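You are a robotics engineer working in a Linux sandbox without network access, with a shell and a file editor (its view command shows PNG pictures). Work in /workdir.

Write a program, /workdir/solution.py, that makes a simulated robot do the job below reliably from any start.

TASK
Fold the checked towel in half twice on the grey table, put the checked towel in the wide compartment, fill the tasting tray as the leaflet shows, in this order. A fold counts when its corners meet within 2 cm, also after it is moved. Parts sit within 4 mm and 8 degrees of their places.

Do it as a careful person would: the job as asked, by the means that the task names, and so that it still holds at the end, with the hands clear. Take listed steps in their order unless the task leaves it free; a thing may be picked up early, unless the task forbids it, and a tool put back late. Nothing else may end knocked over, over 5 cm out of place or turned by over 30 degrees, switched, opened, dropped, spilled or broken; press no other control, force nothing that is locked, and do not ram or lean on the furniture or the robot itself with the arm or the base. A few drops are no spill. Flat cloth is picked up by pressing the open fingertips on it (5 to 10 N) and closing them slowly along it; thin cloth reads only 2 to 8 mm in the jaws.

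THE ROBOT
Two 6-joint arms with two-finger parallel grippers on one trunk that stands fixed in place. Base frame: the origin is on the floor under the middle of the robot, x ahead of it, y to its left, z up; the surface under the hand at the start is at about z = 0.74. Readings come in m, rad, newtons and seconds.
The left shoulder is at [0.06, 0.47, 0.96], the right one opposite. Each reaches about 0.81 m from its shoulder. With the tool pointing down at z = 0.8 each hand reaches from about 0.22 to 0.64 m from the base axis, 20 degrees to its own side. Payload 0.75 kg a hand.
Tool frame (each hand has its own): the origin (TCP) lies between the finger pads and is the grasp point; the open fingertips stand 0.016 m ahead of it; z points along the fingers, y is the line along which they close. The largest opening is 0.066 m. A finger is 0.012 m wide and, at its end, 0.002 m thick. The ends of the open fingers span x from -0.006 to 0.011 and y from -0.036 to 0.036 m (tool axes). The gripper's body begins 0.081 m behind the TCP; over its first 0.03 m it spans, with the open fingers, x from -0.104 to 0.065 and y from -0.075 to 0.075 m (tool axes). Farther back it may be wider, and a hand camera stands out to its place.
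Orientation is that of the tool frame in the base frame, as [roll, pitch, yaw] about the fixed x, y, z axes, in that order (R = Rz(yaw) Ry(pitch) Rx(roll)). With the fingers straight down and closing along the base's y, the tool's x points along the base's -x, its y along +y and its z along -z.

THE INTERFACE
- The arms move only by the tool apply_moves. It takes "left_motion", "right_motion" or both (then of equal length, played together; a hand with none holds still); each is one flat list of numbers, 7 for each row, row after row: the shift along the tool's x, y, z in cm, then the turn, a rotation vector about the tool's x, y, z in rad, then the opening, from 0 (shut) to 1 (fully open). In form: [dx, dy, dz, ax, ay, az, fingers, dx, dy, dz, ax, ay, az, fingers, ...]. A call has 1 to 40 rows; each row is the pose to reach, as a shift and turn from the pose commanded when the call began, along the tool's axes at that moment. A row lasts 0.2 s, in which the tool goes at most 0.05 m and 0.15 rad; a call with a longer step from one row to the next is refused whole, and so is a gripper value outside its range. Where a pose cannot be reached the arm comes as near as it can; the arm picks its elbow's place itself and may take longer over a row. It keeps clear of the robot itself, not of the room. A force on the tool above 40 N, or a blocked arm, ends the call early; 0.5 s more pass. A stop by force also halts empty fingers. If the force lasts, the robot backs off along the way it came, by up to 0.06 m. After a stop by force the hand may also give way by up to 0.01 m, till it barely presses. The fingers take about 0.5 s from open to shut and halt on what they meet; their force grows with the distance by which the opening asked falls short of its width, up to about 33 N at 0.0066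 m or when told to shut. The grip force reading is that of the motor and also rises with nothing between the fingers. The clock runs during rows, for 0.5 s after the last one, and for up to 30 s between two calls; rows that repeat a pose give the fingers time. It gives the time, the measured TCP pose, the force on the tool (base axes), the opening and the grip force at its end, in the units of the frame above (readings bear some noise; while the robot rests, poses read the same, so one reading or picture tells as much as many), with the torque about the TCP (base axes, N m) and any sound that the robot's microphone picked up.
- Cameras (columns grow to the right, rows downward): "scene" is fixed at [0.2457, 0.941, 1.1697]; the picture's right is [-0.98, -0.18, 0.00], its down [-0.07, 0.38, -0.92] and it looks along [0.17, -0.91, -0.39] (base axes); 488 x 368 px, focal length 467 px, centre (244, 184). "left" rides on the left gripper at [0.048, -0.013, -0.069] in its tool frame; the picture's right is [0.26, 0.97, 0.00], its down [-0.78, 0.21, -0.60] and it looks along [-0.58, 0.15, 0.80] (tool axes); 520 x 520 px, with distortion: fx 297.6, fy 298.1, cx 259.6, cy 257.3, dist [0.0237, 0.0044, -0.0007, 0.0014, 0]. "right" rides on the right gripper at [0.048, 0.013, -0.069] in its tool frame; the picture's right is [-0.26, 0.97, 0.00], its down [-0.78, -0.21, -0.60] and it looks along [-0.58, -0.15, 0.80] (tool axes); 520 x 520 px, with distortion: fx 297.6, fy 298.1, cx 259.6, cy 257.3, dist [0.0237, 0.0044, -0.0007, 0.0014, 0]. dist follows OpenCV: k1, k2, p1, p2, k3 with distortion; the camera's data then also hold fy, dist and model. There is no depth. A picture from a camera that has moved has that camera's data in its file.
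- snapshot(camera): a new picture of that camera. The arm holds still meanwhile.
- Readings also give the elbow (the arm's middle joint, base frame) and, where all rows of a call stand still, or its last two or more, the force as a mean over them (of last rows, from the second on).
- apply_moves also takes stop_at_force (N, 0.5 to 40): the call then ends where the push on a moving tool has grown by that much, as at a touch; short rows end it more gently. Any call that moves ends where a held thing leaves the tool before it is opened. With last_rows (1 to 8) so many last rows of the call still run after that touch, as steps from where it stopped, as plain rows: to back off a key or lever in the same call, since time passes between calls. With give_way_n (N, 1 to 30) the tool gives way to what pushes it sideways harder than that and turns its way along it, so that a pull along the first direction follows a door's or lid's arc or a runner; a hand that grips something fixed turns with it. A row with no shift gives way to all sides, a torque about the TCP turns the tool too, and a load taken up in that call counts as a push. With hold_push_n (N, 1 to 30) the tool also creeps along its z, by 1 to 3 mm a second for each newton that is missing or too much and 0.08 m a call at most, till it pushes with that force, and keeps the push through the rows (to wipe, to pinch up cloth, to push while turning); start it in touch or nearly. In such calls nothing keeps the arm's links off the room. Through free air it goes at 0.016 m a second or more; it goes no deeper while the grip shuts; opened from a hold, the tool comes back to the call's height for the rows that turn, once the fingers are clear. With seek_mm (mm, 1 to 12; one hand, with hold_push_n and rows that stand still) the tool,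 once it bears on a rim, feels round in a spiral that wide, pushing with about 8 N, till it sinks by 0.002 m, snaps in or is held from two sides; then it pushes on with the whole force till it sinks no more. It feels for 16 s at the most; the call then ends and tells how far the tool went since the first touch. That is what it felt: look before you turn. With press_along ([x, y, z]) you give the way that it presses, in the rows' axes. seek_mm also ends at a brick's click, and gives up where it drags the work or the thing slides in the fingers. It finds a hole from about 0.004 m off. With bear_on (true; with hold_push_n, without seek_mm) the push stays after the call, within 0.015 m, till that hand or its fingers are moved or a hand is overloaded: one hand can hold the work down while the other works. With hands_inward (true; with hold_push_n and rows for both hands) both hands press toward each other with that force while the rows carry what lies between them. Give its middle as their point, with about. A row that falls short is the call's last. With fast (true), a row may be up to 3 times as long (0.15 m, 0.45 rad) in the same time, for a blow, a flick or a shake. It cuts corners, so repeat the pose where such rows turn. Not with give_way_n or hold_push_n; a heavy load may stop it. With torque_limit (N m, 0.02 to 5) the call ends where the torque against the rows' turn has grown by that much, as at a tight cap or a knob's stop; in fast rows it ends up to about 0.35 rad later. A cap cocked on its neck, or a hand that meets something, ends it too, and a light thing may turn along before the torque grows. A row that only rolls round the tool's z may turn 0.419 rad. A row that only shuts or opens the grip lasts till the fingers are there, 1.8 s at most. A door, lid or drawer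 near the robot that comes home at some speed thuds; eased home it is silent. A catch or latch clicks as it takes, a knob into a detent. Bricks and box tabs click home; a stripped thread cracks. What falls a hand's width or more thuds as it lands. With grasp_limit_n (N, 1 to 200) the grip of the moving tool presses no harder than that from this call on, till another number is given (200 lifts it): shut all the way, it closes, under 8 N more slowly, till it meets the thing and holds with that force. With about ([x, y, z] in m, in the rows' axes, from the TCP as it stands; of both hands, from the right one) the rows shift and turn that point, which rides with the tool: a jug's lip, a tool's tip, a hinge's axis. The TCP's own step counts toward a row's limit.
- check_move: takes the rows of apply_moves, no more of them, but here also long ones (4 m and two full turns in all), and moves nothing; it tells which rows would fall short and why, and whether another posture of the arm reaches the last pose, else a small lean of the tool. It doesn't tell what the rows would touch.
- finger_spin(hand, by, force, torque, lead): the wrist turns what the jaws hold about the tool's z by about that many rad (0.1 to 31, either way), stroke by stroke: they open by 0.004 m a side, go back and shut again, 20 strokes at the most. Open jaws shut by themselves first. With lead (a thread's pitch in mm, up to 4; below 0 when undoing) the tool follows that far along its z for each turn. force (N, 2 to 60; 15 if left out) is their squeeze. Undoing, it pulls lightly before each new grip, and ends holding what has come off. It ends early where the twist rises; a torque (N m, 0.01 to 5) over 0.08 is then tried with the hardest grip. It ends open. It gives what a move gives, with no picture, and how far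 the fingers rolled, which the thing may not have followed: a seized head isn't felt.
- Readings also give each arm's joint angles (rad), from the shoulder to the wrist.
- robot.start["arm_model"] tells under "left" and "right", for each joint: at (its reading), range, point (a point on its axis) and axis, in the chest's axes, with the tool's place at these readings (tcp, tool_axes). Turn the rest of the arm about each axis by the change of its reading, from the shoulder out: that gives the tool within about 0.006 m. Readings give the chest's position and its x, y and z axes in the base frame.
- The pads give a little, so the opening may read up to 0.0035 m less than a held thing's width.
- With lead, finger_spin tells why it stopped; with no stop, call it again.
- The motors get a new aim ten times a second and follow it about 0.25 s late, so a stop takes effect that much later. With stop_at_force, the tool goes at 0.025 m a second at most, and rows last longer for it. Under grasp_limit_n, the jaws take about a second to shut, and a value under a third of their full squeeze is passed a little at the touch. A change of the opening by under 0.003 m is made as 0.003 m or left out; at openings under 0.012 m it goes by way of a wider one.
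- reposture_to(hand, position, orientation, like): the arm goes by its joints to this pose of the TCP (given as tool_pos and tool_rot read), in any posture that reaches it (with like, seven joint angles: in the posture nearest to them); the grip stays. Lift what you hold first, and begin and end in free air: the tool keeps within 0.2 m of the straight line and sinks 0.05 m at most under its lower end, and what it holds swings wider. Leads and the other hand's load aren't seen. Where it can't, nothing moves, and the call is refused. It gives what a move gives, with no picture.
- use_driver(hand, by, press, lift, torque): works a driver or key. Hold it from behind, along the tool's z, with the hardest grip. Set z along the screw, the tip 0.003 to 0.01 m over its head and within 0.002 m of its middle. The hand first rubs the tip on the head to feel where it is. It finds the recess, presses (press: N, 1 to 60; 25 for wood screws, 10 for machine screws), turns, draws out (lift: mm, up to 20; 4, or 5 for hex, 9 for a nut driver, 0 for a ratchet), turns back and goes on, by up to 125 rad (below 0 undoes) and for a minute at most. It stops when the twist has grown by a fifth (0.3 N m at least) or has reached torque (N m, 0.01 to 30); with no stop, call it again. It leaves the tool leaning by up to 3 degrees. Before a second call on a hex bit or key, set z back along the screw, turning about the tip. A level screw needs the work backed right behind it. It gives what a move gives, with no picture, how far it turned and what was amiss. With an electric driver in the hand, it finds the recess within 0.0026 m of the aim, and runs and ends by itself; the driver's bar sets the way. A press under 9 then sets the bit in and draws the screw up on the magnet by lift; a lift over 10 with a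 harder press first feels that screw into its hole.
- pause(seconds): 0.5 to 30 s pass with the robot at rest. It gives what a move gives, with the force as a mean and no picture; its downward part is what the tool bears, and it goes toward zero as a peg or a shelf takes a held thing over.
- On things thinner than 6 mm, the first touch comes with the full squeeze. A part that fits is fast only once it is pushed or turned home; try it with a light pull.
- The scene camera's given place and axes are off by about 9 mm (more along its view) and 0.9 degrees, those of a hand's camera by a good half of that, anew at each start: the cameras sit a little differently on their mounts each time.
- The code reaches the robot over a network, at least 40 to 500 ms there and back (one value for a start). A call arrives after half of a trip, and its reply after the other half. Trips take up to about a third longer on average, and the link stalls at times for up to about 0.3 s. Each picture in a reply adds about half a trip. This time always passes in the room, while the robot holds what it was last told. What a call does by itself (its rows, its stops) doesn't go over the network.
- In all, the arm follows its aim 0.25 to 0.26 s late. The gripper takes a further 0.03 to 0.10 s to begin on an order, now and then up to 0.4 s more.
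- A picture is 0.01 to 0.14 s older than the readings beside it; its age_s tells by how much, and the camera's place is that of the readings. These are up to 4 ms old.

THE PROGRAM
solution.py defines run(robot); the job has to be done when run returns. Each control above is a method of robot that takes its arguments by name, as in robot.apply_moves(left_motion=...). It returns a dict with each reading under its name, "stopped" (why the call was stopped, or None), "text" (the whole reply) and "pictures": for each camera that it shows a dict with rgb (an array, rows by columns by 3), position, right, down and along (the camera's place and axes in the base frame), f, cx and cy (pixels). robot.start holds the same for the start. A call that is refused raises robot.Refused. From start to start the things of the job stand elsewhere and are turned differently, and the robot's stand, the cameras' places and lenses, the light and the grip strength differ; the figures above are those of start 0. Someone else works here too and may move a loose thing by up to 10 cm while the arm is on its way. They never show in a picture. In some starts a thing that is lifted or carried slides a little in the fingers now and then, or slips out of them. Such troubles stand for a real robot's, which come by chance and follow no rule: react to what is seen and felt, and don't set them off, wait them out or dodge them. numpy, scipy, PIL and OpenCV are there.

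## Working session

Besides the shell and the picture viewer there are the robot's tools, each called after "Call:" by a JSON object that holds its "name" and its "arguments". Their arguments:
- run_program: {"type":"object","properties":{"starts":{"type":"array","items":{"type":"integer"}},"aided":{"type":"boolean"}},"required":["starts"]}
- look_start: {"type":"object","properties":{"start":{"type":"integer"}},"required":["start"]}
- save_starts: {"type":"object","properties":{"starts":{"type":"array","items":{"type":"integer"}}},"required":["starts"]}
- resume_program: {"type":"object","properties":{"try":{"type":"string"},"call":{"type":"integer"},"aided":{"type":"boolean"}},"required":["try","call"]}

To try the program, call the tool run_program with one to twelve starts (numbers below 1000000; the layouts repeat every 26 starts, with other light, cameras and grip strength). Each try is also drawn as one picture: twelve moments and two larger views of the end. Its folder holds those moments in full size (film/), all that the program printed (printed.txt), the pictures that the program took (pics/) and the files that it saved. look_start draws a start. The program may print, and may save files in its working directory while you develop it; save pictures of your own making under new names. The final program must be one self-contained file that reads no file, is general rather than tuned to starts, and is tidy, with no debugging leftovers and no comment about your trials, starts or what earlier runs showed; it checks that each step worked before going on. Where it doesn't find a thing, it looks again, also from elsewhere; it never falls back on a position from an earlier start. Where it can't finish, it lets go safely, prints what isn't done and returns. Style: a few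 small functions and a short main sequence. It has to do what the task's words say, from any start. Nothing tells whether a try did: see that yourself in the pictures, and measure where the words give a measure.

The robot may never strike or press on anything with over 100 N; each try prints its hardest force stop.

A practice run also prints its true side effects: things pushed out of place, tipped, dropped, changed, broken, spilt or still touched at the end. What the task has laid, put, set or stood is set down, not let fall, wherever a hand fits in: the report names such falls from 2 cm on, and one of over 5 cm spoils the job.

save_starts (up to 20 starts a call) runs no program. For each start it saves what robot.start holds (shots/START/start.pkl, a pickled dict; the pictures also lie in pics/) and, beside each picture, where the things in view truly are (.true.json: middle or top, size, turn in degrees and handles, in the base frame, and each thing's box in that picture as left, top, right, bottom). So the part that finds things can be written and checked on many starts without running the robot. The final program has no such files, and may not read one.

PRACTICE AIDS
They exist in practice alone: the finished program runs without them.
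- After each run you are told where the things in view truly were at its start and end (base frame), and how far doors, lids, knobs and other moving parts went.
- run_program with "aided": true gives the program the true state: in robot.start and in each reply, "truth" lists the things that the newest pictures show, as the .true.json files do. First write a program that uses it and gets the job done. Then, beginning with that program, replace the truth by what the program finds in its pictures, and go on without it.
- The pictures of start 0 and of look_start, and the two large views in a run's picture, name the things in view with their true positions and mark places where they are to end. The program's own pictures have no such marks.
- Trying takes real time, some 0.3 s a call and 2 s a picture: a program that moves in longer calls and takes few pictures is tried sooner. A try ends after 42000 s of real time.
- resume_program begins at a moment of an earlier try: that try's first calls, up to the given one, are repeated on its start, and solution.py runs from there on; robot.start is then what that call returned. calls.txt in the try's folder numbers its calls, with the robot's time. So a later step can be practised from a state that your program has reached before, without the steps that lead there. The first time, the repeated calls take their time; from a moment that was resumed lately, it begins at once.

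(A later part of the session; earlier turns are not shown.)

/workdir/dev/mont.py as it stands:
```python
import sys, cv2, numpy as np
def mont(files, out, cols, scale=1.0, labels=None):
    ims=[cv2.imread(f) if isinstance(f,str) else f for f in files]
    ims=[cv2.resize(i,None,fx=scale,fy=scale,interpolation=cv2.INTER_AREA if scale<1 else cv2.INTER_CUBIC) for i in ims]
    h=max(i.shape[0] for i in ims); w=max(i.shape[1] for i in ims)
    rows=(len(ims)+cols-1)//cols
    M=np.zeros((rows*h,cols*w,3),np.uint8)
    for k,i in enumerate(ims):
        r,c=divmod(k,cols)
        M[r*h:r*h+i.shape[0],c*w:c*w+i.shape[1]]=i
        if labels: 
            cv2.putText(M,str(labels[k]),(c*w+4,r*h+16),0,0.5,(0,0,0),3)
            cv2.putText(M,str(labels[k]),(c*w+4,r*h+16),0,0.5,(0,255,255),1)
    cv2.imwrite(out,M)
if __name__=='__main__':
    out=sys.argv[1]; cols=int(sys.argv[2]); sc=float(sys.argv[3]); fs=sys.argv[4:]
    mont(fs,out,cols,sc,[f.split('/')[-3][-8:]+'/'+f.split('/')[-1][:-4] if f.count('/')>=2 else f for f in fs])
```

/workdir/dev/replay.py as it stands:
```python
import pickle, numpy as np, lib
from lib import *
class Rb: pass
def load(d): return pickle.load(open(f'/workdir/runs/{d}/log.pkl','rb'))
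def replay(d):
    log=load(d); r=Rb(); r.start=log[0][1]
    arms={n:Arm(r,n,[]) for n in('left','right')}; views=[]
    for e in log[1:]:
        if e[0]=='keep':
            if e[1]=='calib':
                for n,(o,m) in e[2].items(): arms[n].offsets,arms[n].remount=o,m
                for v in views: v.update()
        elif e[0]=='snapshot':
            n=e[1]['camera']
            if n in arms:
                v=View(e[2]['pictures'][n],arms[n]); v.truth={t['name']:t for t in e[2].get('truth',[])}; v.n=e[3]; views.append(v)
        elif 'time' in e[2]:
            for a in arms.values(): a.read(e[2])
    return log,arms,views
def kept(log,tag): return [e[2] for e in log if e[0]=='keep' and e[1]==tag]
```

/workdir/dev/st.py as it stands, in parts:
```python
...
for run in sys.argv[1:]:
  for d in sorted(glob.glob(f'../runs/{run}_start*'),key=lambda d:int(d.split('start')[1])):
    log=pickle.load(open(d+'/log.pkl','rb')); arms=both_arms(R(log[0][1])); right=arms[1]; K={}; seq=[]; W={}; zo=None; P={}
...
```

```bash
cd /workdir/dev; cat parts/p9_fill.py; sed -n '/done dipper 165/,/done dipper 226/p' ../runs/030_start10/out.txt | cut -c1-200
```

```text
# ---------------------------------------------------------------- filling the tray

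LEAFLET = [POT, DIPPER, LID, *JARS]       # the order of the leaflet's steps
SEATS = {POT: (0, 0), DIPPER: (0, 0.005), LID: (0, 0.053), JARS[0]: (1, 0), JARS[1]: (2, 0), JARS[2]: (3, 0)}
TILTS = [15, 20, 10, 5, 0, 25, 30, 35, 40, 45, 50, 55, 60, 65]


class Scene:
    """Where the tray and the things are, as far as that is known."""

    def __init__(self, tray):
        self.tray, self.things, self.seated = tray, {}, []
        self.last_seen = np.array([0.35, 0.5, TABLE])       # where the part that is being worked on last was

    def seat(self, part):
        """The part's pose when it is in its place: its hole, and its height above that hole's floor."""
        hole, height = SEATS[part]
        return upright(place(self.tray, [HOLES[hole][0], ROW, FLOOR + height]))

    def shows(self, part):
        """The thing by which the part can be taken, if its place is known: itself, or the dipper's stand."""
        return next((thing for thing in ([DIPPER, STAND] if part is DIPPER else [part]) if thing in self.things), None)

    def shift_tray(self, tray):
        for part in self.seated:
            self.things[part] = upright(place(tray @ np.linalg.inv(self.tray), self.things[part][:3, 3]))
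        self.tray = tray

    def places(self, low, high):
        """The places on this stretch of the table, or on the tray, where something may stand."""
        feet = table_grid(low, high, TABLE, 0.005).reshape(-1, 3)
        own = place(np.linalg.inv(self.tray), feet)
        in_hole = np.min([abs(flat(own) - x - 1j * ROW) for x, _ in HOLES], 0) < 0.005
        feet[:, 2] += np.where((own[:, 1] > 0.058) & ~in_hole, BLOCK, FLOOR) * (abs(own[:, :2]).max(1) < 0.146)
        return feet

    def middle(self, part):
        """A free place that both hands reach."""
        others = {other: frame for other, frame in self.things.items() if other is not part}
        spots = [np.array([min(self.tray[0, 3] - 0.05, 0.40) + ahead, -0.01, TABLE]) for ahead in (0, 0.05, -0.05)]
        return max(spots, key=lambda spot: min(room(spot, others), 0.1))


def park(arm, things):
    travel(arm, pose(aim(10, -30 * arm.side), np.array([0.38, 0.27 * arm.side, 0.93])), things, 1.0)


def look_over(arm, scene):
    """Look over the arm's side of the table from several places, and note the things that stand there."""
    stations = (((-15, 0, 0.31, 0.33), (0, -30, 0.42, 0.42), (-5, -10, 0.52, 0.3)) if arm.side > 0 else
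                ((-5, 30, 0.33, -0.08), (-10, 60, 0.42, -0.36), (-15, 0, 0.33, -0.26)))
    x, y, _ = scene.last_seen
    views = []
    for tilt, heading, x, y in [(-20, 0, np.clip(x - 0.06, 0.28, 0.5), y)] * int(y * arm.side > 0) + list(stations):
        travel(arm, arm.nearest(pose(aim(tilt, heading), np.array([x, y, 0.98]))), scene.things, 1.0)
        views.append(arm.look())
    feet = scene.places(*(((0.18, 0.06), (0.88, 0.62)) if arm.side > 0 else ((0.2, -0.56), (0.7, 0.12))))
    for part in scene.seated:
        feet = feet[norm(feet - scene.things[part][:3, 3]) > 0.03]
    wanted = [part for part in (POT, LID, *JARS, STAND) if part not in scene.seated]
    scene.things.update(locate(views, wanted if arm.side > 0 else [p for p in wanted if p not in scene.things], feet))
    trace("looked", arm.name, [(p.name[:5], np.round(1000 * f[:2, 3]).astype(int).tolist()) for p, f in scene.things.items()])


def look_for_tray(arm, scene):
    """Find the tray anew, with the hand turned as it is."""
    views = []
    for aside in (0.1, 0, -0.1):
        travel(arm, arm.nearest(pose(arm.goal[:3, :3], place(scene.tray, [-0.13, ROW + aside, 0.2]))), scene.things)
        views.append(arm.look())
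    scene.shift_tray(find_tray(views, 0.4))


def hand_over(left, right, scene):
    """Pass the dipper from the left hand to the right."""
    travel(left, holding(left, upright(scene.middle(DIPPER) + 0.025 * UP, -90)), scene.things)
    check_grip(left)
    frame, grip = left.tool @ left.grip @ upright(np.zeros(3), 180), hold(DIPPER, 25)
    travel(right, backed(frame @ np.linalg.inv(grip), 0.05), scene.things, opening_for(DIPPER))
    close_on(right, DIPPER, frame, grip, 0.03)
    let_go(left, shifted(left.goal, np.array([0, 0.07, 0.01])))


def sight(arm, scene, base, offset, hidden):
    """Hold the load at this offset from `base`. Gives a picture, and what the load and `hidden` leave free of it."""
    travel(arm, arm.nearest(holding(arm, shifted(base, np.array(offset)))), scene.things)
    view = check_grip(arm)
    return view, free_pixels(view, {**hidden, arm.load: view.tool @ arm.grip})


def into_hole(arm, scene):
    """Stand the pot or a jar in its hole."""
    for offset, reach in (((0, 0.05, 0.035), 0.01), ((0, 0, 0.04), 0.002)):
        view, mask = sight(arm, scene, scene.seat(arm.load), offset, scene.things)
        tray, share = fit_tray(view, scene.tray, reach, mask)
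        trace("sight", view, None, scene.tray, tray, share)
        if share < 0.45:
            look_for_tray(arm, scene)
            raise Failed("the tray is not where it was seen")
        scene.shift_tray(tray)
    enter(arm, shifted(scene.seat(arm.load), (BLOCK - FLOOR) * UP), 0.009)
    settle(arm, scene.seat(arm.load), 0.006)


def into_pot(arm, scene):
    """Stand the dipper in the pot's socket."""
    shares = []
    for offset in ((0, 0.05, 0.085), (0, 0, 0.08)):
        view, mask = sight(arm, scene, scene.things[POT], offset, {})
        pot, share = fit_part(view, POT, scene.things[POT], 0.006, mask=mask)
        trace("sight", view, POT, scene.things[POT], pot, share)
        shares.append(share)
        if share > 0.45:
            scene.things[POT] = upright(pot[:3, 3])
    if max(shares) <= 0.45:
        look_for_tray(arm, scene)
        raise Failed("the pot is not where it was put")
    seat = shifted(scene.things[POT], SEATS[DIPPER][1] * UP)
    hover(arm, shifted(seat, 0.012 * UP))
    settle(arm, seat, 0.009)


def onto_pot(arm, scene):
    """Thread the lid over the dipper and set it on the pot."""
    view, mask = sight(arm, scene, scene.things[DIPPER], (0, 0.05, 0.135), {})
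    dipper, share = fit_part(view, DIPPER, scene.things[DIPPER], 0.003, 0.03, mask=mask)
    trace("sight", view, DIPPER, scene.things[DIPPER], dipper, share)
    if share < 0.45:
        scene.seated.remove(DIPPER)
        scene.last_seen = scene.things.pop(DIPPER)[:3, 3]
        raise Failed("the dipper does not stand upright")
    pot, share = fit_part(view, POT, scene.things[POT], 0.003, mask=mask & ~DIPPER.cover(view, dipper))
    seat = upright((pot if share > 0.45 else scene.things[POT])[:3, 3] + SEATS[LID][1] * UP)
    enter(arm, upright(place(dipper, [0, 0, 0.115])), 0.012)
    hover(arm, shifted(seat, 0.005 * UP))
    settle(arm, seat, 0.0045)


def inspect(arm, part, scene):
    """Look whether the part sits in its place; if it leans there instead, note how."""
    seat = scene.seat(part)
    station = shifted(seat @ np.linalg.inv(hold(part, 20)), 0.07 * UP)
    if distance(arm.goal, station) > 0.04:
        travel(arm, arm.nearest(station), {**scene.things, part: seat}, 1.0)
    view = arm.look()
    frame, share = fit_part(view, part, seat, 0.004, 0.03, 0.004)
    trace("seated", view, part, seat, frame, share)
    if share > 0.5 and np.all(abs(frame - seat)[:3, 3] < ([0.007] * 3 if part is DIPPER else [0.0045, 0.0045, 0.006])):
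        scene.things[part] = seat
        scene.seated.append(part)
        trace("done", part)
        return
    leans = [pose(turn(at_height(0.3 * 1j ** (k / 2), 0)), seat[:3, 3] + 0.004 * UP) for k in range(8)]
    frame, share = max((fit_part(view, part, lean, 0.008, 0.08, 0.004) for lean in [seat, *leans]), key=lambda pair: pair[1])
    trace("leaning", view, part, seat, frame, share)
    if share > 0.5:
        scene.things[part] = frame


def search(arms, part, scene):
    """Look for a part: in its place if it last was near there, then on both sides of the table."""
    if abs(flat(scene.last_seen - scene.seat(part)[:3, 3])) < 0.06:
        inspect(arms[1], part, scene)
    for arm in sorted(arms, key=lambda arm: -arm.side * scene.last_seen[1]):
        if not scene.shows(part):
            look_over(arm, scene)
            park(arm, scene.things)
    if not scene.shows(part):
        raise Failed(f"the {part.name} is not to be found")


def advance(arms, part, scene):
    """Do the next thing that brings the part nearer to its place."""
    (left, right), thing = arms, scene.shows(part)
    if left.load:
        hand_over(left, right, scene) if left.load is DIPPER else set_down(left, scene.middle(left.load), scene.things)
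        park(left, scene.things)
    elif right.load is part:
        {DIPPER: into_pot, LID: onto_pot}.get(part, into_hole)(right, scene)
        let_go(right, shifted(right.tool, 0.07 * UP))
        scene.last_seen = scene.seat(part)[:3, 3]
        inspect(right, part, scene)
        if part not in scene.seated:
            raise Failed(f"the {part.name} does not sit in its place")
    elif right.load:
        set_down(right, scene.middle(right.load), scene.things)
    elif not thing:
        search(arms, part, scene)
    else:
        scene.last_seen = scene.things[thing][:3, 3]
        if scene.last_seen[1] < 0.04 and thing is not STAND:
            take(right, thing, scene.things, [10, 15, 20, 25, 30, 40] if part in JARS else [20, 15, 25, 30, 40])
        else:
            if right.goal[1, 3] > -0.2:
                park(right, scene.things)
            take(left, thing, scene.things, [65, 70, 60] if part is DIPPER else TILTS)


def recover(arms, scene):
    """After a mishap: note a part that was lost, and draw the hands up."""
    for arm in arms:
        if arm.load and arm.width < 0.5 * arm.load.grip[1] - 0.002:
            scene.last_seen, arm.load = arm.tip, None
    for arm in sorted(arms, key=lambda arm: arm.load is not None):
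        if arm.tip[2] < TABLE + 0.17:
            if not arm.load:
                rub({arm: np.linspace(arm.width / JAWS, max(arm.opening, 0.5), 4)[1:]})
            move({arm: arm.nearest(shifted(arm.goal, 0.08 * UP) if arm.load else backed(arm.goal, 0.07))}, step=0.02)


def fill_tray(arms, scene):
    mishaps = 0
    while len(scene.seated) < len(LEAFLET):
        try:
            advance(arms, next(part for part in LEAFLET if part not in scene.seated), scene)
        except Failed as trouble:
            trace("FAIL", str(trouble))
            mishaps += 1
            if mishaps > 8:
                raise
            recover(arms, scene)
done dipper 165 264.4 ([515.0, -255.0, 811.0], 0)
   close l 167 d [-2.5, -1.3, 1.7] lean [-0.0, -0.0] 0.72
   close l 169 d [-0.5, 0.2, 0.5] lean [-0.0, -0.0] 0.77
   shut 171 0.0232 31.7 [-5.3, 2.0, 1.0]
   set 174 [3.3, -2.2, 1.9] [-3.0, 6.8, 2.2]
   close r 179 d [-0.6, -1.1, 1.8] lean [0.0, -0.0] 0.77
   close r 181 d [-0.1, -0.2, -0.2] lean [-0.0, -0.0] 0.80
   shut 183 0.025 32.0 [-3.1, -4.5, 3.7]
   held r 186 d [-0.2, 0.7, -0.3] lean [-0.1, 0.7] 0.79
   sight r 186 d [-1.3, 0.6, 0.9] lean [0.7, -0.6] 0.63
over 303.6 n 188 [-0.4, 0.0, 16.3] [11600.0, 6000.0, -2000.0] top 0.779 open 0.27 gaps | [[314, -322, 754], [310, -315, 752], [310, -319, 750], [316, -325, 749]]
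over 305.0 n 190 [-0.2, -1.4, 11.5] [1400.0, 300.0, 2300.0] top 0.779 open 0.27 gaps | [[314, -322, 754], [310, -315, 752], [310, -319, 750], [316, -325, 749]]
over 306.3 n 192 [-0.3, -1.3, 5.1] [-1700.0, -2000.0, 1500.0] top 0.779 open 0.27 gaps | [[314, -322, 754], [310, -315, 752], [310, -319, 750], [316, -325, 749]]
over 307.9 n 194 [-1.8, 0.2, 3.3] [-2400.0, -1600.0, 1000.0] top 0.779 open 0.27 gaps | [[314, -322, 754], [310, -315, 752], [310, -319, 750], [316, -325, 749]]
over 309.3 n 196 [0.5, 0.2, 4.1] [10600.0, 4300.0, -1800.0] top 0.779 open 0.27 gaps | [[314, -322, 754], [310, -315, 752], [310, -319, 750], [316, -325, 749]]
in 311.2 n 198 [-0.9, -0.1, -10.9] [1300.0, 1500.0, 1800.0] top 0.779 open 0.27 gaps | [[314, -322, 754], [310, -315, 752], [310, -319, 750], [316, -325, 749]]
over 313.0 n 200 [-0.2, 1.8, 18.1] [1600.0, 1000.0, 2300.0] top 0.779 open 0.27 gaps | [[314, -322, 754], [310, -315, 752], [310, -319, 750], [316, -325, 749]]
over 314.4 n 202 [-0.3, -1.7, 10.2] [1600.0, 800.0, 2600.0] top 0.779 open 0.27 gaps | [[314, -322, 754], [310, -315, 752], [310, -319, 750], [316, -325, 749]]
over 315.8 n 204 [-1.2, -1.8, 5.1] [1900.0, 400.0, 2600.0] top 0.779 open 0.27 gaps | [[314, -322, 754], [310, -315, 752], [310, -319, 750], [316, -325, 749]]
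over 317.1 n 206 [-1.7, -0.7, 4.0] [-8100.0, -4700.0, 900.0] top 0.779 open 0.27 gaps | [[314, -322, 754], [310, -315, 752], [310, -319, 750], [316, -325, 749]]
over 318.5 n 208 [-1.0, 2.1, 3.5] [-7700.0, -4000.0, -200.0] top 0.779 open 0.27 gaps | [[314, -322, 754], [310, -315, 752], [310, -319, 750], [316, -325, 749]]
down 320.0 n 210 [2.6, 4.1, 7.6] [1100.0, 2200.0, 10600.0] top 0.779 open 0.27 gaps | [[314, -322, 754], [310, -315, 752], [310, -319, 750], [316, -325, 749]]
down 321.5 n 212 [2.4, 3.5, 5.7] [5000.0, 4200.0, 12300.0] top 0.779 open 0.27 gaps | [[314, -322, 754], [310, -315, 752], [310, -319, 750], [316, -325, 749]]
down 322.9 n 214 [1.2, 0.9, 5.0] [6500.0, 3000.0, 12200.0] top 0.779 open 0.27 gaps | [[314, -322, 754], [310, -315, 752], [310, -319, 750], [316, -325, 749]]
FAIL the lid does not go home 215 322.9 ([517.0, -254.0, 819.0], 6)
   held r 218 d [0.3, 0.7, 1.1] lean [-1.4, -1.9] 0.61
   sight r 218 d [-1.4, 1.7, -0.0] lean [0.3, 0.5] 0.31
FAIL the dipper does not stand upright 219 327.0 ([517.0, -205.0, 903.0], 5)
   set 221 [-0.4, 1.5, 2.0] [-5.5, -5.1, 8.9]
   seated r 225 d [2.9, 0.2, -4.1] lean [0.0, 0.8] 0.58
done dipper 226 339.7 ([537.0, -255.0, 810.0], 33)
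```

```bash
cd /workdir/dev; cat tagpics.py calls.py; ls ../runs/030_start10/pics | sed -n 60,110p | tr '\n' ' '; sed -n '/done dipper 226/,/FAIL the dipper does not stand upright 304/p' ../runs/030_start10/out.txt | sed 's/top 0.*//' | cut -c1-160
```

```text
"""tagpics.py RUN cols scale spec starts : spec = tag:cam[:box],...  last picture of that camera before the tag's scene shot"""
import sys,cv2,pickle,numpy as np
from mont import mont
run,cols,sc,spec=sys.argv[1],int(sys.argv[2]),float(sys.argv[3]),sys.argv[4]; ims=[];names=[]
for s in sys.argv[5:]:
    log=pickle.load(open(f'/workdir/runs/{run}_start{s}/log.pkl','rb'))
    for sp in spec.split(','):
        tag,cam,*box=sp.split(':'); last=None; got=None
        for e in log[1:]:
            if e[0]=='snapshot' and e[1]['camera'][0]==cam: last=e[2]['pictures'][e[1]['camera']]['rgb']
            if e[0]=='keep' and e[1]==tag and got is None: got=last
        i=np.zeros((520,520,3),np.uint8) if got is None else (got[::-1,::-1,::-1] if cam!='s' else got[...,::-1])
        if box: x,y,w=map(int,box[0].split('/')); i=i[y:y+w,x:x+w]
        ims.append(cv2.resize(i,(400,400),interpolation=cv2.INTER_AREA if i.shape[0]>400 else cv2.INTER_CUBIC)); names.append(f'{s} {tag}')
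mont(ims,'/workdir/dev/m.png',cols,sc,names)
"""calls.py RUN START from to [arm]"""
import sys,pickle,numpy as np
from lib import *
class R:
    def __init__(s,st): s.start=st
log=pickle.load(open(f'../runs/{sys.argv[1]}_start{sys.argv[2]}/log.pkl','rb')); arms=both_arms(R(log[0][1])); a=arms[0 if sys.argv[5:]==['l'] else 1]
for e in log[1:]:
    if e[0]=='keep':
        if e[1]=='calib': a.offsets,a.remount=e[2][a.name]
        continue
    if 'right_tool_pos' in e[2]: a.read(e[2])
    if int(sys.argv[3])<=e[3]<=int(sys.argv[4]) and e[0]!='snapshot':
        f=place(a.tool,[TIP+[0,a.width/2,0],TIP-[0,a.width/2,0]])
        print(e[3],e[2]['time'],{k:(len(v)//7 if 'motion' in k else v) for k,v in e[1].items() if k!='press_along'},np.round(1000*a.tip).astype(int),'zf',np.round(1000*(f[:,2]-TABLE),1),'tilt %.0f hd %.0f'%(np.degrees(np.arccos(-a.tool[2,2])),np.angle(flat(a.tool[:3,1])/1j,deg=True)),'w %.1f'%(1e3*a.width),a.force,(e[2]['stopped'] or '')[:60],'SHORT' if 'short' in e[2]['text'] else '')
087_scene.png 089_scene.json 089_scene.png 091_scene.json 091_scene.png 095_right.json 095_right.png 097_right.json 097_right.png 098_scene.json 098_scene.png 100_left.json 100_left.png 103_left.json 103_left.png 105_left.json 105_left.png 107_left.json 107_left.png 111_left.json 111_left.png 113_left.json 113_left.png 127_right.json 127_right.png 130_right.json 130_right.png 135_right.json 135_right.png 138_right.json 138_right.png 140_scene.json 140_scene.png 142_scene.json 142_scene.png 144_scene.json 144_scene.png 146_scene.json 146_scene.png 148_scene.json 148_scene.png 151_right.json 151_right.png 152_scene.json 152_scene.png 154_left.json 154_left.png 156_left.json 156_left.png 162_left.json 162_left.png done dipper 226 339.7 ([537.0, -255.0, 810.0], 33)
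   close r 228 d [-0.7, -0.1, 1.7] lean [0.0, 0.0] 0.79
   close r 230 d [-0.1, -0.0, 0.2] lean [0.0, -0.0] 0.74
   shut 232 0.025 31.5 [-5.3, -8.1, 1.0]
   held r 235 d [1.0, -0.3, -0.0] lean [-0.3, 0.1] 0.79
   sight r 235 d [-1.4, 1.4, -0.0] lean [-0.6, -0.6] 0.29
FAIL the dipper does not stand upright 236 354.7 ([517.0, -205.0, 899.0], 0)
   set 239 [1.2, 0.3, 1.6] [-0.9, -1.1, 10.7]
   seated r 243 d [1.8, -0.5, -0.5] lean [-0.0, 1.7] 0.49
   leaning r 243 d [3.6, -2.1, 6.6] lean [19.8, 3.0] 0.98
   close r 245 d [1.8, 3.0, 2.9] lean [21.3, 0.7] 0.82
   close r 247 d [-4.0, 0.1, -0.7] lean [23.5, 0.5] 0.78
   shut 249 0.0105 29.1 [-6.6, -2.0, 1.3]
   held r 252 d [0.9, -0.9, -1.5] lean [0.4, 0.4] 0.93
   sight r 252 d [1.3, -0.8, -1.7] lean [0.0, -0.0] 0.68
   held r 254 d [-3.0, -0.0, -2.5] lean [0.7, 0.8] 0.81
   sight r 254 d [5.5, -2.4, -0.5] lean [-0.0, -0.0] 0.50
over 386.4 n 256 [-1.4, 2.0, 22.4] [1700.0, 1000.0, 3200.0] 
over 387.8 n 258 [-1.2, -1.1, 9.6] [-800.0, 100.0, 1800.0] 
over 389.2 n 260 [-1.6, -1.6, 5.6] [-1900.0, -400.0, 2700.0] 
down 391.2 n 262 [3.3, 0.9, 3.1] [500.0, 200.0, 7000.0] 
down 392.6 n 264 [5.1, 1.3, 3.0] [7100.0, 3700.0, 9300.0] 
down 393.9 n 266 [1.4, -0.1, 3.1] [9300.0, 5500.0, 200.0] 
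   seated r 269 d [-3.0, -0.8, 2.3] lean [0.5, -0.2] 0.93
done dipper 270 398.0 ([515.0, -257.0, 811.0], 0)
   close r 272 d [-0.2, 0.0, 1.6] lean [0.0, -0.0] 0.79
   close r 274 d [-0.0, -0.2, 0.0] lean [0.0, -0.0] 0.76
   shut 276 0.025 31.7 [-2.3, -3.3, 3.3]
   held r 279 d [0.6, 0.9, 0.3] lean [-0.2, 0.5] 0.78
   sight r 279 d [-1.1, -1.4, 0.6] lean [0.2, -0.6] 0.69
over 415.5 n 281 [-0.5, 1.1, 16.0] [8100.0, 4500.0, -3300.0] 
over 416.9 n 283 [0.1, -0.7, 11.0] [800.0, 900.0, 2800.0] 
over 418.3 n 285 [-0.7, -1.2, 6.6] [800.0, 500.0, 2300.0] 
in 420.3 n 287 [-2.7, -0.0, -13.4] [2200.0, 300.0, 2700.0] 
over 422.2 n 289 [-1.9, 0.8, 14.0] [700.0, 200.0, 3500.0] 
over 423.6 n 291 [0.3, -1.3, 11.6] [800.0, 100.0, 2600.0] 
over 425.0 n 293 [-0.7, 0.0, 6.2] [900.0, 800.0, 3800.0] 
down 426.8 n 295 [4.3, 0.6, 9.4] [-3100.0, -1100.0, 16000.0] 
down 428.2 n 297 [2.9, 0.8, 9.0] [2600.0, 1700.0, 15600.0] 
down 429.6 n 299 [0.0, 1.3, 7.9] [2000.0, 1600.0, 17500.0] 
FAIL the lid does not go home 300 429.6 ([520.0, -255.0, 818.0], 8)
   held r 303 d [2.7, -0.7, -0.7] lean [-1.0, 0.6] 0.66
   sight r 303 d [-2.2, 3.0, 0.0] lean [0.0, 0.0] 0.36
FAIL the dipper does not stand upright 304 433.7 ([518.0, -206.0, 901.0], 7)
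```

```bash
cd /workdir/dev; python3 - <<'E'
import pickle,cv2,numpy as np
from mont import mont
log=pickle.load(open('../runs/030_start10/log.pkl','rb'))
ims=[];names=[]
for e in log[1:]:
    if e[0]=='snapshot' and e[3] in (186,209,211,215,218,225,279,296,300,303,235,243):
        cam=e[1]['camera']; im=e[2]['pictures'][cam]['rgb']
        if cam=='scene': im=im[100:260,110:270][...,::-1]
        else: im=im[::-1,::-1,::-1]
        ims.append(cv2.resize(im,(400,400),interpolation=cv2.INTER_CUBIC)); names.append(f'{e[3]} {cam}')
mont(ims,'m.png',4,1,names)
for e in log[1:]:
    if e[0]=='snapshot' and 198<=e[3]<=216 or e[0]=='snapshot' and 286<=e[3]<=301:
        t={t['name']:t for t in e[2].get('truth',[])}
        print(e[3],[(n[-6:],np.round(1000*np.array(t[n]['centre']),1).tolist(),t[n].get('tilt')) for n in ('honey pot','honey dipper','pot lid') if n in t])
E
```

```text
198 [('ey pot', [516.0, -256.0, 778.0], 0), ('dipper', [515.0, -255.0, 811.0], 0), ('ot lid', [514.0, -255.0, 870.0], 0)]
200 [('ey pot', [516.0, -256.0, 778.0], 0), ('dipper', [515.0, -255.0, 811.0], 0), ('ot lid', [516.0, -254.0, 836.0], 0)]
202 [('ey pot', [516.0, -256.0, 778.0], 0), ('dipper', [515.0, -255.0, 811.0], 0), ('ot lid', [516.0, -257.0, 828.0], 0)]
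204 [('ey pot', [516.0, -256.0, 778.0], 0), ('dipper', [515.0, -255.0, 811.0], 0), ('ot lid', [515.0, -257.0, 823.0], 0)]
206 [('ey pot', [516.0, -256.0, 778.0], 0), ('dipper', [515.0, -255.0, 811.0], 0), ('ot lid', [515.0, -256.0, 822.0], 0)]
208 [('ey pot', [516.0, -256.0, 778.0], 0), ('dipper', [515.0, -255.0, 811.0], 0), ('ot lid', [515.0, -254.0, 821.0], 1)]
210 [('ey pot', [516.0, -255.0, 779.0], 3), ('dipper', [517.0, -253.0, 812.0], 3), ('ot lid', [519.0, -251.0, 820.0], 2)]
212 [('ey pot', [516.0, -255.0, 779.0], 3), ('dipper', [516.0, -252.0, 812.0], 3), ('ot lid', [518.0, -251.0, 819.0], 5)]
214 [('ey pot', [516.0, -256.0, 778.0], 0), ('dipper', [515.0, -255.0, 811.0], 0), ('ot lid', [517.0, -254.0, 819.0], 6)]
215 [('ey pot', [516.0, -256.0, 778.0], 0), ('dipper', [515.0, -255.0, 811.0], 0), ('ot lid', [517.0, -254.0, 819.0], 6)]
287 [('ey pot', [516.0, -256.0, 778.0], 0), ('dipper', [515.0, -257.0, 811.0], 0), ('ot lid', [512.0, -257.0, 866.0], 1)]
289 [('ey pot', [516.0, -256.0, 778.0], 0), ('dipper', [515.0, -257.0, 810.0], 0), ('ot lid', [518.0, -256.0, 829.0], 1)]
291 [('ey pot', [516.0, -256.0, 778.0], 0), ('dipper', [516.0, -257.0, 811.0], 1), ('ot lid', [520.0, -258.0, 826.0], 1)]
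293 [('ey pot', [516.0, -256.0, 778.0], 0), ('dipper', [515.0, -257.0, 810.0], 0), ('ot lid', [519.0, -257.0, 821.0], 1)]
295 [('ey pot', [519.0, -256.0, 780.0], 5), ('dipper', [521.0, -257.0, 812.0], 5), ('ot lid', [524.0, -256.0, 820.0], 4)]
297 [('ey pot', [519.0, -256.0, 779.0], 3), ('dipper', [520.0, -256.0, 812.0], 3), ('ot lid', [523.0, -256.0, 819.0], 5)]
299 [('ey pot', [518.0, -256.0, 778.0], 1), ('dipper', [517.0, -256.0, 811.0], 1), ('ot lid', [520.0, -255.0, 818.0], 8)]
300 [('ey pot', [518.0, -256.0, 778.0], 1), ('dipper', [517.0, -256.0, 811.0], 1), ('ot lid', [520.0, -255.0, 818.0], 8)]
```

View /workdir/dev/m.png

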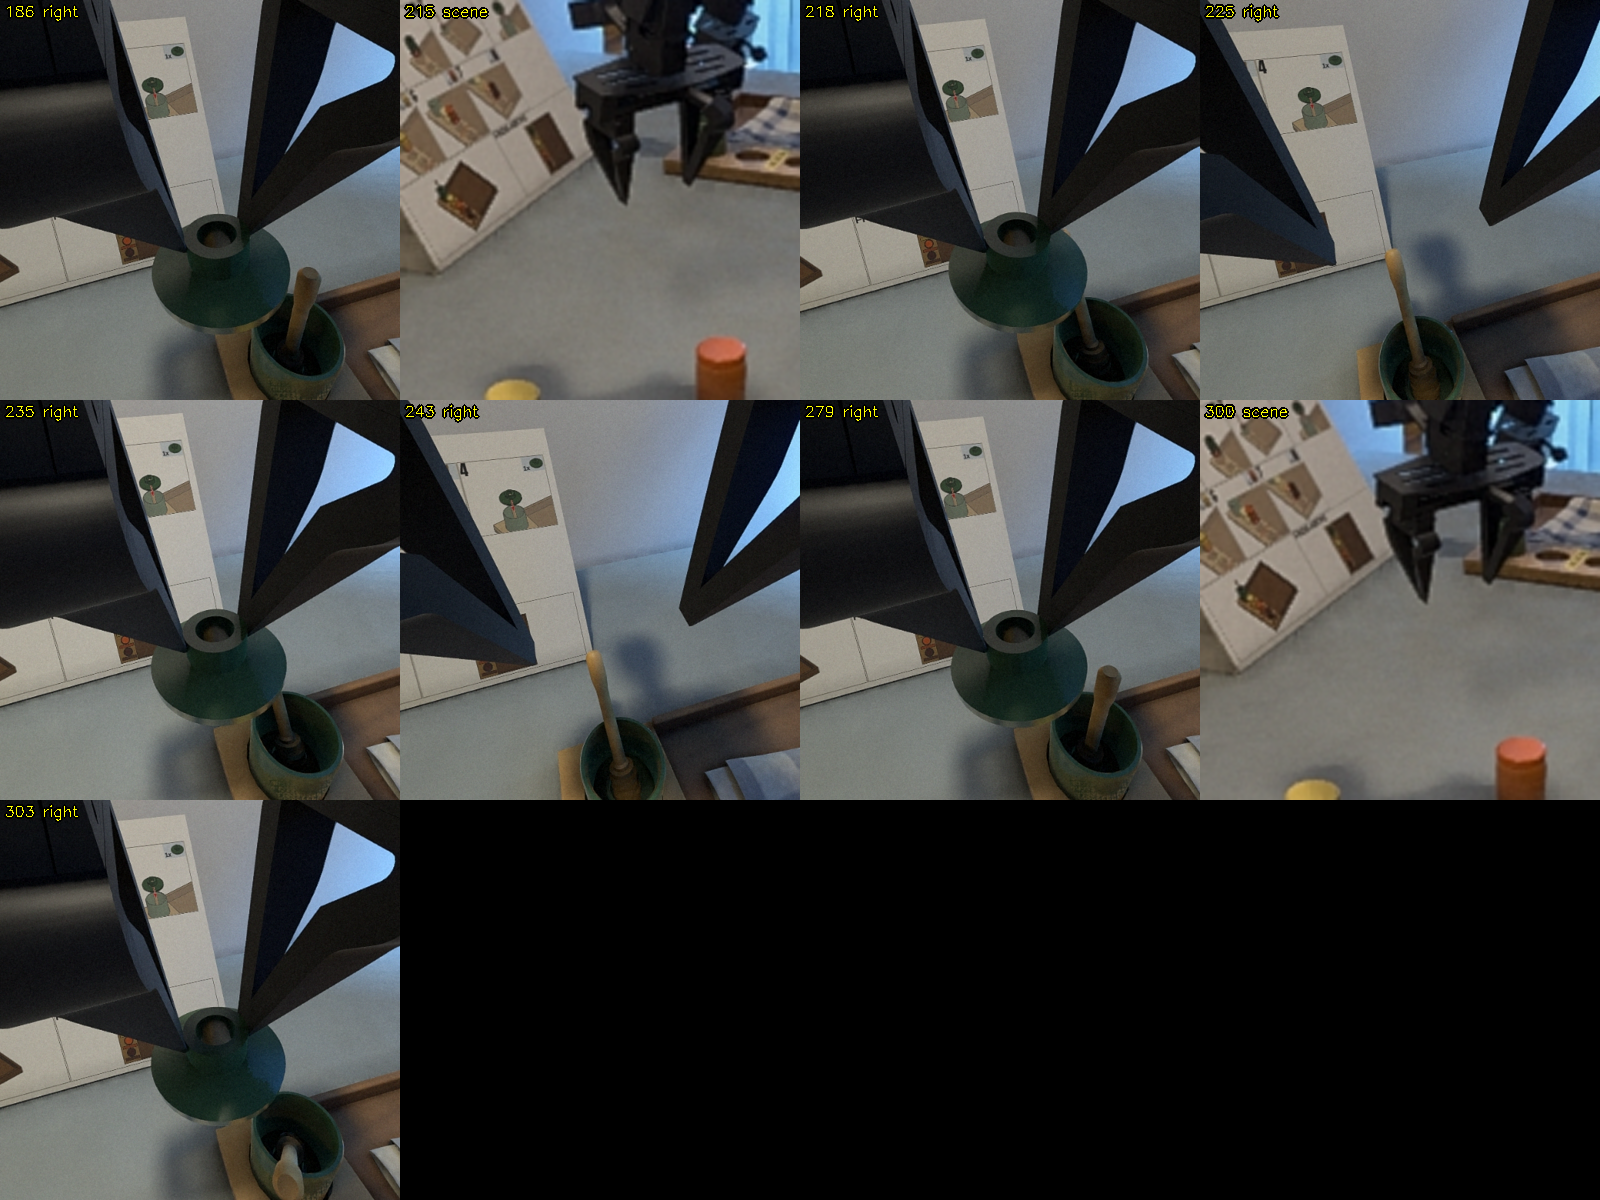

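```bash
cd /workdir/dev; cat lid23.py | head -30; cat > sett.py <<'E'
"""sett.py RUN...: for each seating: last hover offset, then in/seek/down lines"""
import sys,glob,re,ast
for run in sys.argv[2:]:
  for d in sorted(glob.glob(f'../runs/{run}_start*'),key=lambda s:int(s.split('start')[1])):
    buf=[]
    for l in open(d+'/out.txt'):
        w=l.split()
        if not w: continue
        if w[0] in('over','in','down','seek'):
            m=re.findall(r'\[[^\[\]]*\]',l)
            if len(m)>=2 and not m[0].count(',')!=2:
                o=ast.literal_eval(m[0]); f=ast.literal_eval(m[1]); f=[x/1000 if l[0]!=' ' else x for x in f]
                if max(map(abs,o))<100: buf.append((w[0],o,f))
        if w[0] in('done','FAIL'):
            if sys.argv[1] in l:
                out=[]
                for k,(t,o,f) in enumerate(buf):
                    if t!='over' or k+1==len(buf) or buf[k+1][0]!='over': out.append('%s(%.1f,%.1f,%.1f%s)'%(t[0],*o,'' if t=='over' else '|%.0f'%f[2]))
                print(run,d.split('start')[1],w[0],' '.join(out),l[l.find('(['):].strip())
            buf=[]
E
python3 sett.py lid 023 030
```

```text
from replay import *
import glob,re,sys
np.set_printoptions(precision=1,suppress=True,linewidth=200); out=[]
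for s in (12,16,3,9,7,10,11,19,5,6):
    log,arms,views=replay(f'023_start{s}'); V={v.n:v for v in views}; F=kept(log,'fit')
    for f in F:
        if f['tag']=='sight' and f['part']=='dipper':
            v=V[f['n']]; h=[g for g in F if g['n']==f['n'] and g['tag']=='held'][-1]; T=v.truth
            pots=[g for g in F if g['part']=='pot' and g['tag']=='sight' and g['n']<f['n']][-1]['after']
            mask=v.clear(3)&~LID.cover(v,h['after'])&~DIPPER.cover(v,f['after'])
            pot,sh=fit_part(v,POT,upright(pots[:3,3]),.003,mask=mask)
            l2,s2=fit_part(v,LID,h['before'],.005,.1,.003)
            t=np.array(T['pot lid']['centre'])-T['honey pot']['centre']; c=lambda fr:place(fr,[0,0,.013])
            e=lambda l,p:1000*(t-(c(l)-p[:3,3]-[0,0,.03]))
            print(s,f['n'],'old',e(h['after'],pots),'same view',e(h['after'],pot),'%.2f'%sh,'| tilt',T['pot lid']['tilt'],np.degrees(np.arccos(h['after'][2,2])).round(1),'%.2f'%h['share'],np.degrees(np.arccos(l2[2,2])).round(1),'%.2f'%s2,e(l2,pot))
023 3 done o(-0.5,-0.1,3.7) i(1.2,-0.6,-10.2|2) o(-0.4,-0.5,4.2) d(0.5,0.7,2.5|8) ([568.0, -255.0, 814.0], 0)
023 5 FAIL o(-1.1,-0.2,1.1) i(1.0,-0.1,-10.9|3) o(-0.2,-0.1,5.6) d(5.0,0.8,8.0|11) d(4.1,0.4,8.0|13) d(2.7,-0.5,6.9|12) ([570.0, -305.0, 818.0], 10)
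023 5 done o(0.2,0.2,8.0) i(0.4,0.2,-11.8|2) o(-0.0,0.1,3.7) d(2.2,-0.6,1.7|6) ([567.0, -305.0, 814.0], 0)
023 6 FAIL o(0.2,-2.2,4.2) i(-0.2,2.4,-10.5|2) o(2.2,1.0,4.6) d(3.1,2.1,7.6|10) d(2.7,2.2,7.1|12) d(0.2,1.7,6.5|12) ([620.0, -256.0, 818.0], 7)
023 6 done o(0.6,-0.2,5.7) i(-0.9,2.0,-12.2|4) o(-0.3,-0.3,5.8) d(2.5,1.4,4.9|11) d(2.2,0.5,1.3|8) ([618.0, -256.0, 814.0], 0)
023 7 done o(-0.0,0.8,6.1) i(1.0,-0.6,-11.5|2) o(-1.5,0.4,2.8) d(2.4,1.5,2.7|7) ([516.0, -255.0, 814.0], 0)
023 9 done o(0.5,-0.3,3.8) i(0.5,-0.7,-11.0|2) o(0.1,-0.7,5.8) d(1.6,0.3,2.0|8) ([567.0, -255.0, 814.0], 0)
023 10 done o(-1.2,-0.8,2.4) i(1.6,1.6,-10.3|4) o(0.1,0.1,5.2) d(2.5,0.7,3.8|9) d(1.8,0.4,3.5|8) d(1.7,0.3,3.3|14) ([518.0, -254.0, 814.0], 0)
023 11 done o(-0.2,0.3,5.3) i(0.2,0.4,-11.1|3) o(-0.4,0.3,5.6) d(2.8,0.4,2.9|10) ([516.0, -255.0, 814.0], 0)
023 12 done o(0.1,-0.1,5.9) i(0.4,-1.0,-12.5|3) o(0.2,0.3,5.6) d(1.3,-0.5,2.0|12) ([518.0, -256.0, 814.0], 0)
023 16 FAIL o(-0.7,-0.0,3.4) i(1.0,-1.1,-11.1|3) o(0.5,0.2,5.7) d(3.9,0.7,7.0|12) d(3.2,2.3,6.4|15) d(-0.1,2.1,5.1|10) ([520.0, -256.0, 818.0], 9)
023 16 FAIL o(-0.2,-0.6,5.3) i(0.9,1.8,-13.0|3) o(0.0,-0.6,4.3) d(2.8,1.2,5.1|10) d(3.4,1.3,5.0|12) d(3.0,1.3,5.0|10) ([520.0, -256.0, 818.0], 10)
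023 16 FAIL o(-0.1,-0.7,4.2) i(1.1,0.6,-10.0|2) o(-0.1,-0.4,3.3) d(2.8,1.0,5.1|12) d(3.5,1.6,5.3|15) d(2.0,1.4,4.6|13) ([519.0, -256.0, 818.0], 9)
023 16 FAIL o(0.8,-0.1,6.1) i(-0.2,-0.1,-9.8|3) o(2.4,1.6,5.7) d(1.4,1.3,4.8|12) d(2.1,1.4,4.8|14) d(1.9,1.6,4.6|13) ([519.0, -256.0, 818.0], 8)
023 16 done o(-2.0,1.5,3.0) i(1.0,0.0,-12.1|4) o(0.2,-0.8,6.0) d(0.7,1.3,3.6|10) d(0.7,1.5,3.4|9) d(0.2,2.0,1.4|7) ([517.0, -256.0, 814.0], 0)
023 19 FAIL  ([758.0, 427.0, 753.0], 0)
023 19 done o(0.2,-0.3,7.3) i(0.1,0.4,-11.4|3) o(-0.6,-0.2,6.0) d(1.4,0.6,3.8|11) d(1.8,0.7,3.8|12) d(1.7,0.8,3.8|12) ([617.0, -253.0, 814.0], 0)
030 3 done o(-1.3,-2.0,-1.9) i(0.2,0.8,-7.7|3) o(-0.7,-0.0,4.8) d(-0.0,-0.5,1.4|7) ([567.0, -257.0, 814.0], 0)
030 4 FAIL  ([525.0, 258.0, 753.0], 0)
030 4 done o(-1.0,-1.2,6.6) i(-0.9,-1.2,-12.5|2) o(-1.5,-0.1,5.8) d(1.1,0.3,1.4|7) ([516.0, -255.0, 814.0], 0)
030 10 FAIL o(0.5,0.2,4.1) i(-0.9,-0.1,-10.9|2) o(-1.0,2.1,3.5) d(2.6,4.1,7.6|11) d(2.4,3.5,5.7|12) d(1.2,0.9,5.0|12) ([517.0, -254.0, 819.0], 6)
030 10 FAIL o(-0.7,-1.2,6.6) i(-2.7,-0.0,-13.4|3) o(-0.7,0.0,6.2) d(4.3,0.6,9.4|16) d(2.9,0.8,9.0|16) d(0.0,1.3,7.9|18) ([520.0, -255.0, 818.0], 8)
030 10 FAIL o(-0.3,-0.4,5.6) i(0.9,0.3,-10.3|2) o(1.5,-2.0,6.5) d(5.9,-3.4,9.7|21) d(6.1,-3.3,9.5|20) d(5.8,-3.5,9.1|18) ([524.0, -258.0, 821.0], 1)
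030 11 done o(-1.3,-1.2,6.8) i(-1.0,-0.6,-11.6|2) o(-2.0,-0.0,2.2) d(0.4,-1.1,0.6|7) ([517.0, -255.0, 814.0], 0)
030 13 done o(-1.0,-0.8,5.4) i(-1.6,0.5,-12.4|3) o(-0.4,1.0,3.8) d(0.2,0.4,2.5|8) ([566.0, -255.0, 814.0], 0)
030 14 done o(-1.2,-2.0,1.3) i(-0.8,1.1,-10.0|2) o(-0.5,-0.4,2.7) d(-0.3,0.1,2.4|6) ([566.0, -254.0, 814.0], 0)
030 15 FAIL o(0.1,0.3,2.8) i(0.0,0.7,-9.5|3) o(-0.4,-1.6,3.3) d(0.5,-0.4,1.3|7) ([517.0, -256.0, 814.0], 0)
030 15 done o(-1.2,-0.7,5.8) i(-0.5,-1.7,-11.0|2) o(-0.0,-0.9,3.6) d(-0.8,-0.1,2.0|8) ([516.0, -256.0, 814.0], 0)
030 18 done o(-1.1,-1.0,5.3) i(-0.3,-1.0,-11.3|3) o(-0.2,0.2,5.9) d(1.4,0.2,3.1|9) d(1.6,0.4,3.0|11) d(1.2,0.5,2.7|11) ([518.0, -256.0, 814.0], 0)
030 19 done o(-0.9,-1.0,3.8) i(0.7,0.2,-10.5|3) o(-0.5,-0.5,5.7) d(0.4,0.4,2.3|8) ([616.0, -256.0, 814.0], 0)
030 20 done o(-1.4,-1.0,6.0) i(-0.2,0.7,-12.0|3) o(-1.3,-1.7,1.3) d(0.8,-0.1,1.4|6) ([517.0, -256.0, 814.0], 0)
030 22 done o(-0.5,-0.4,2.9) i(0.1,-0.3,-10.7|2) o(-1.3,0.2,3.6) d(0.4,0.5,0.4|4) ([516.0, -255.0, 814.0], 0)
```

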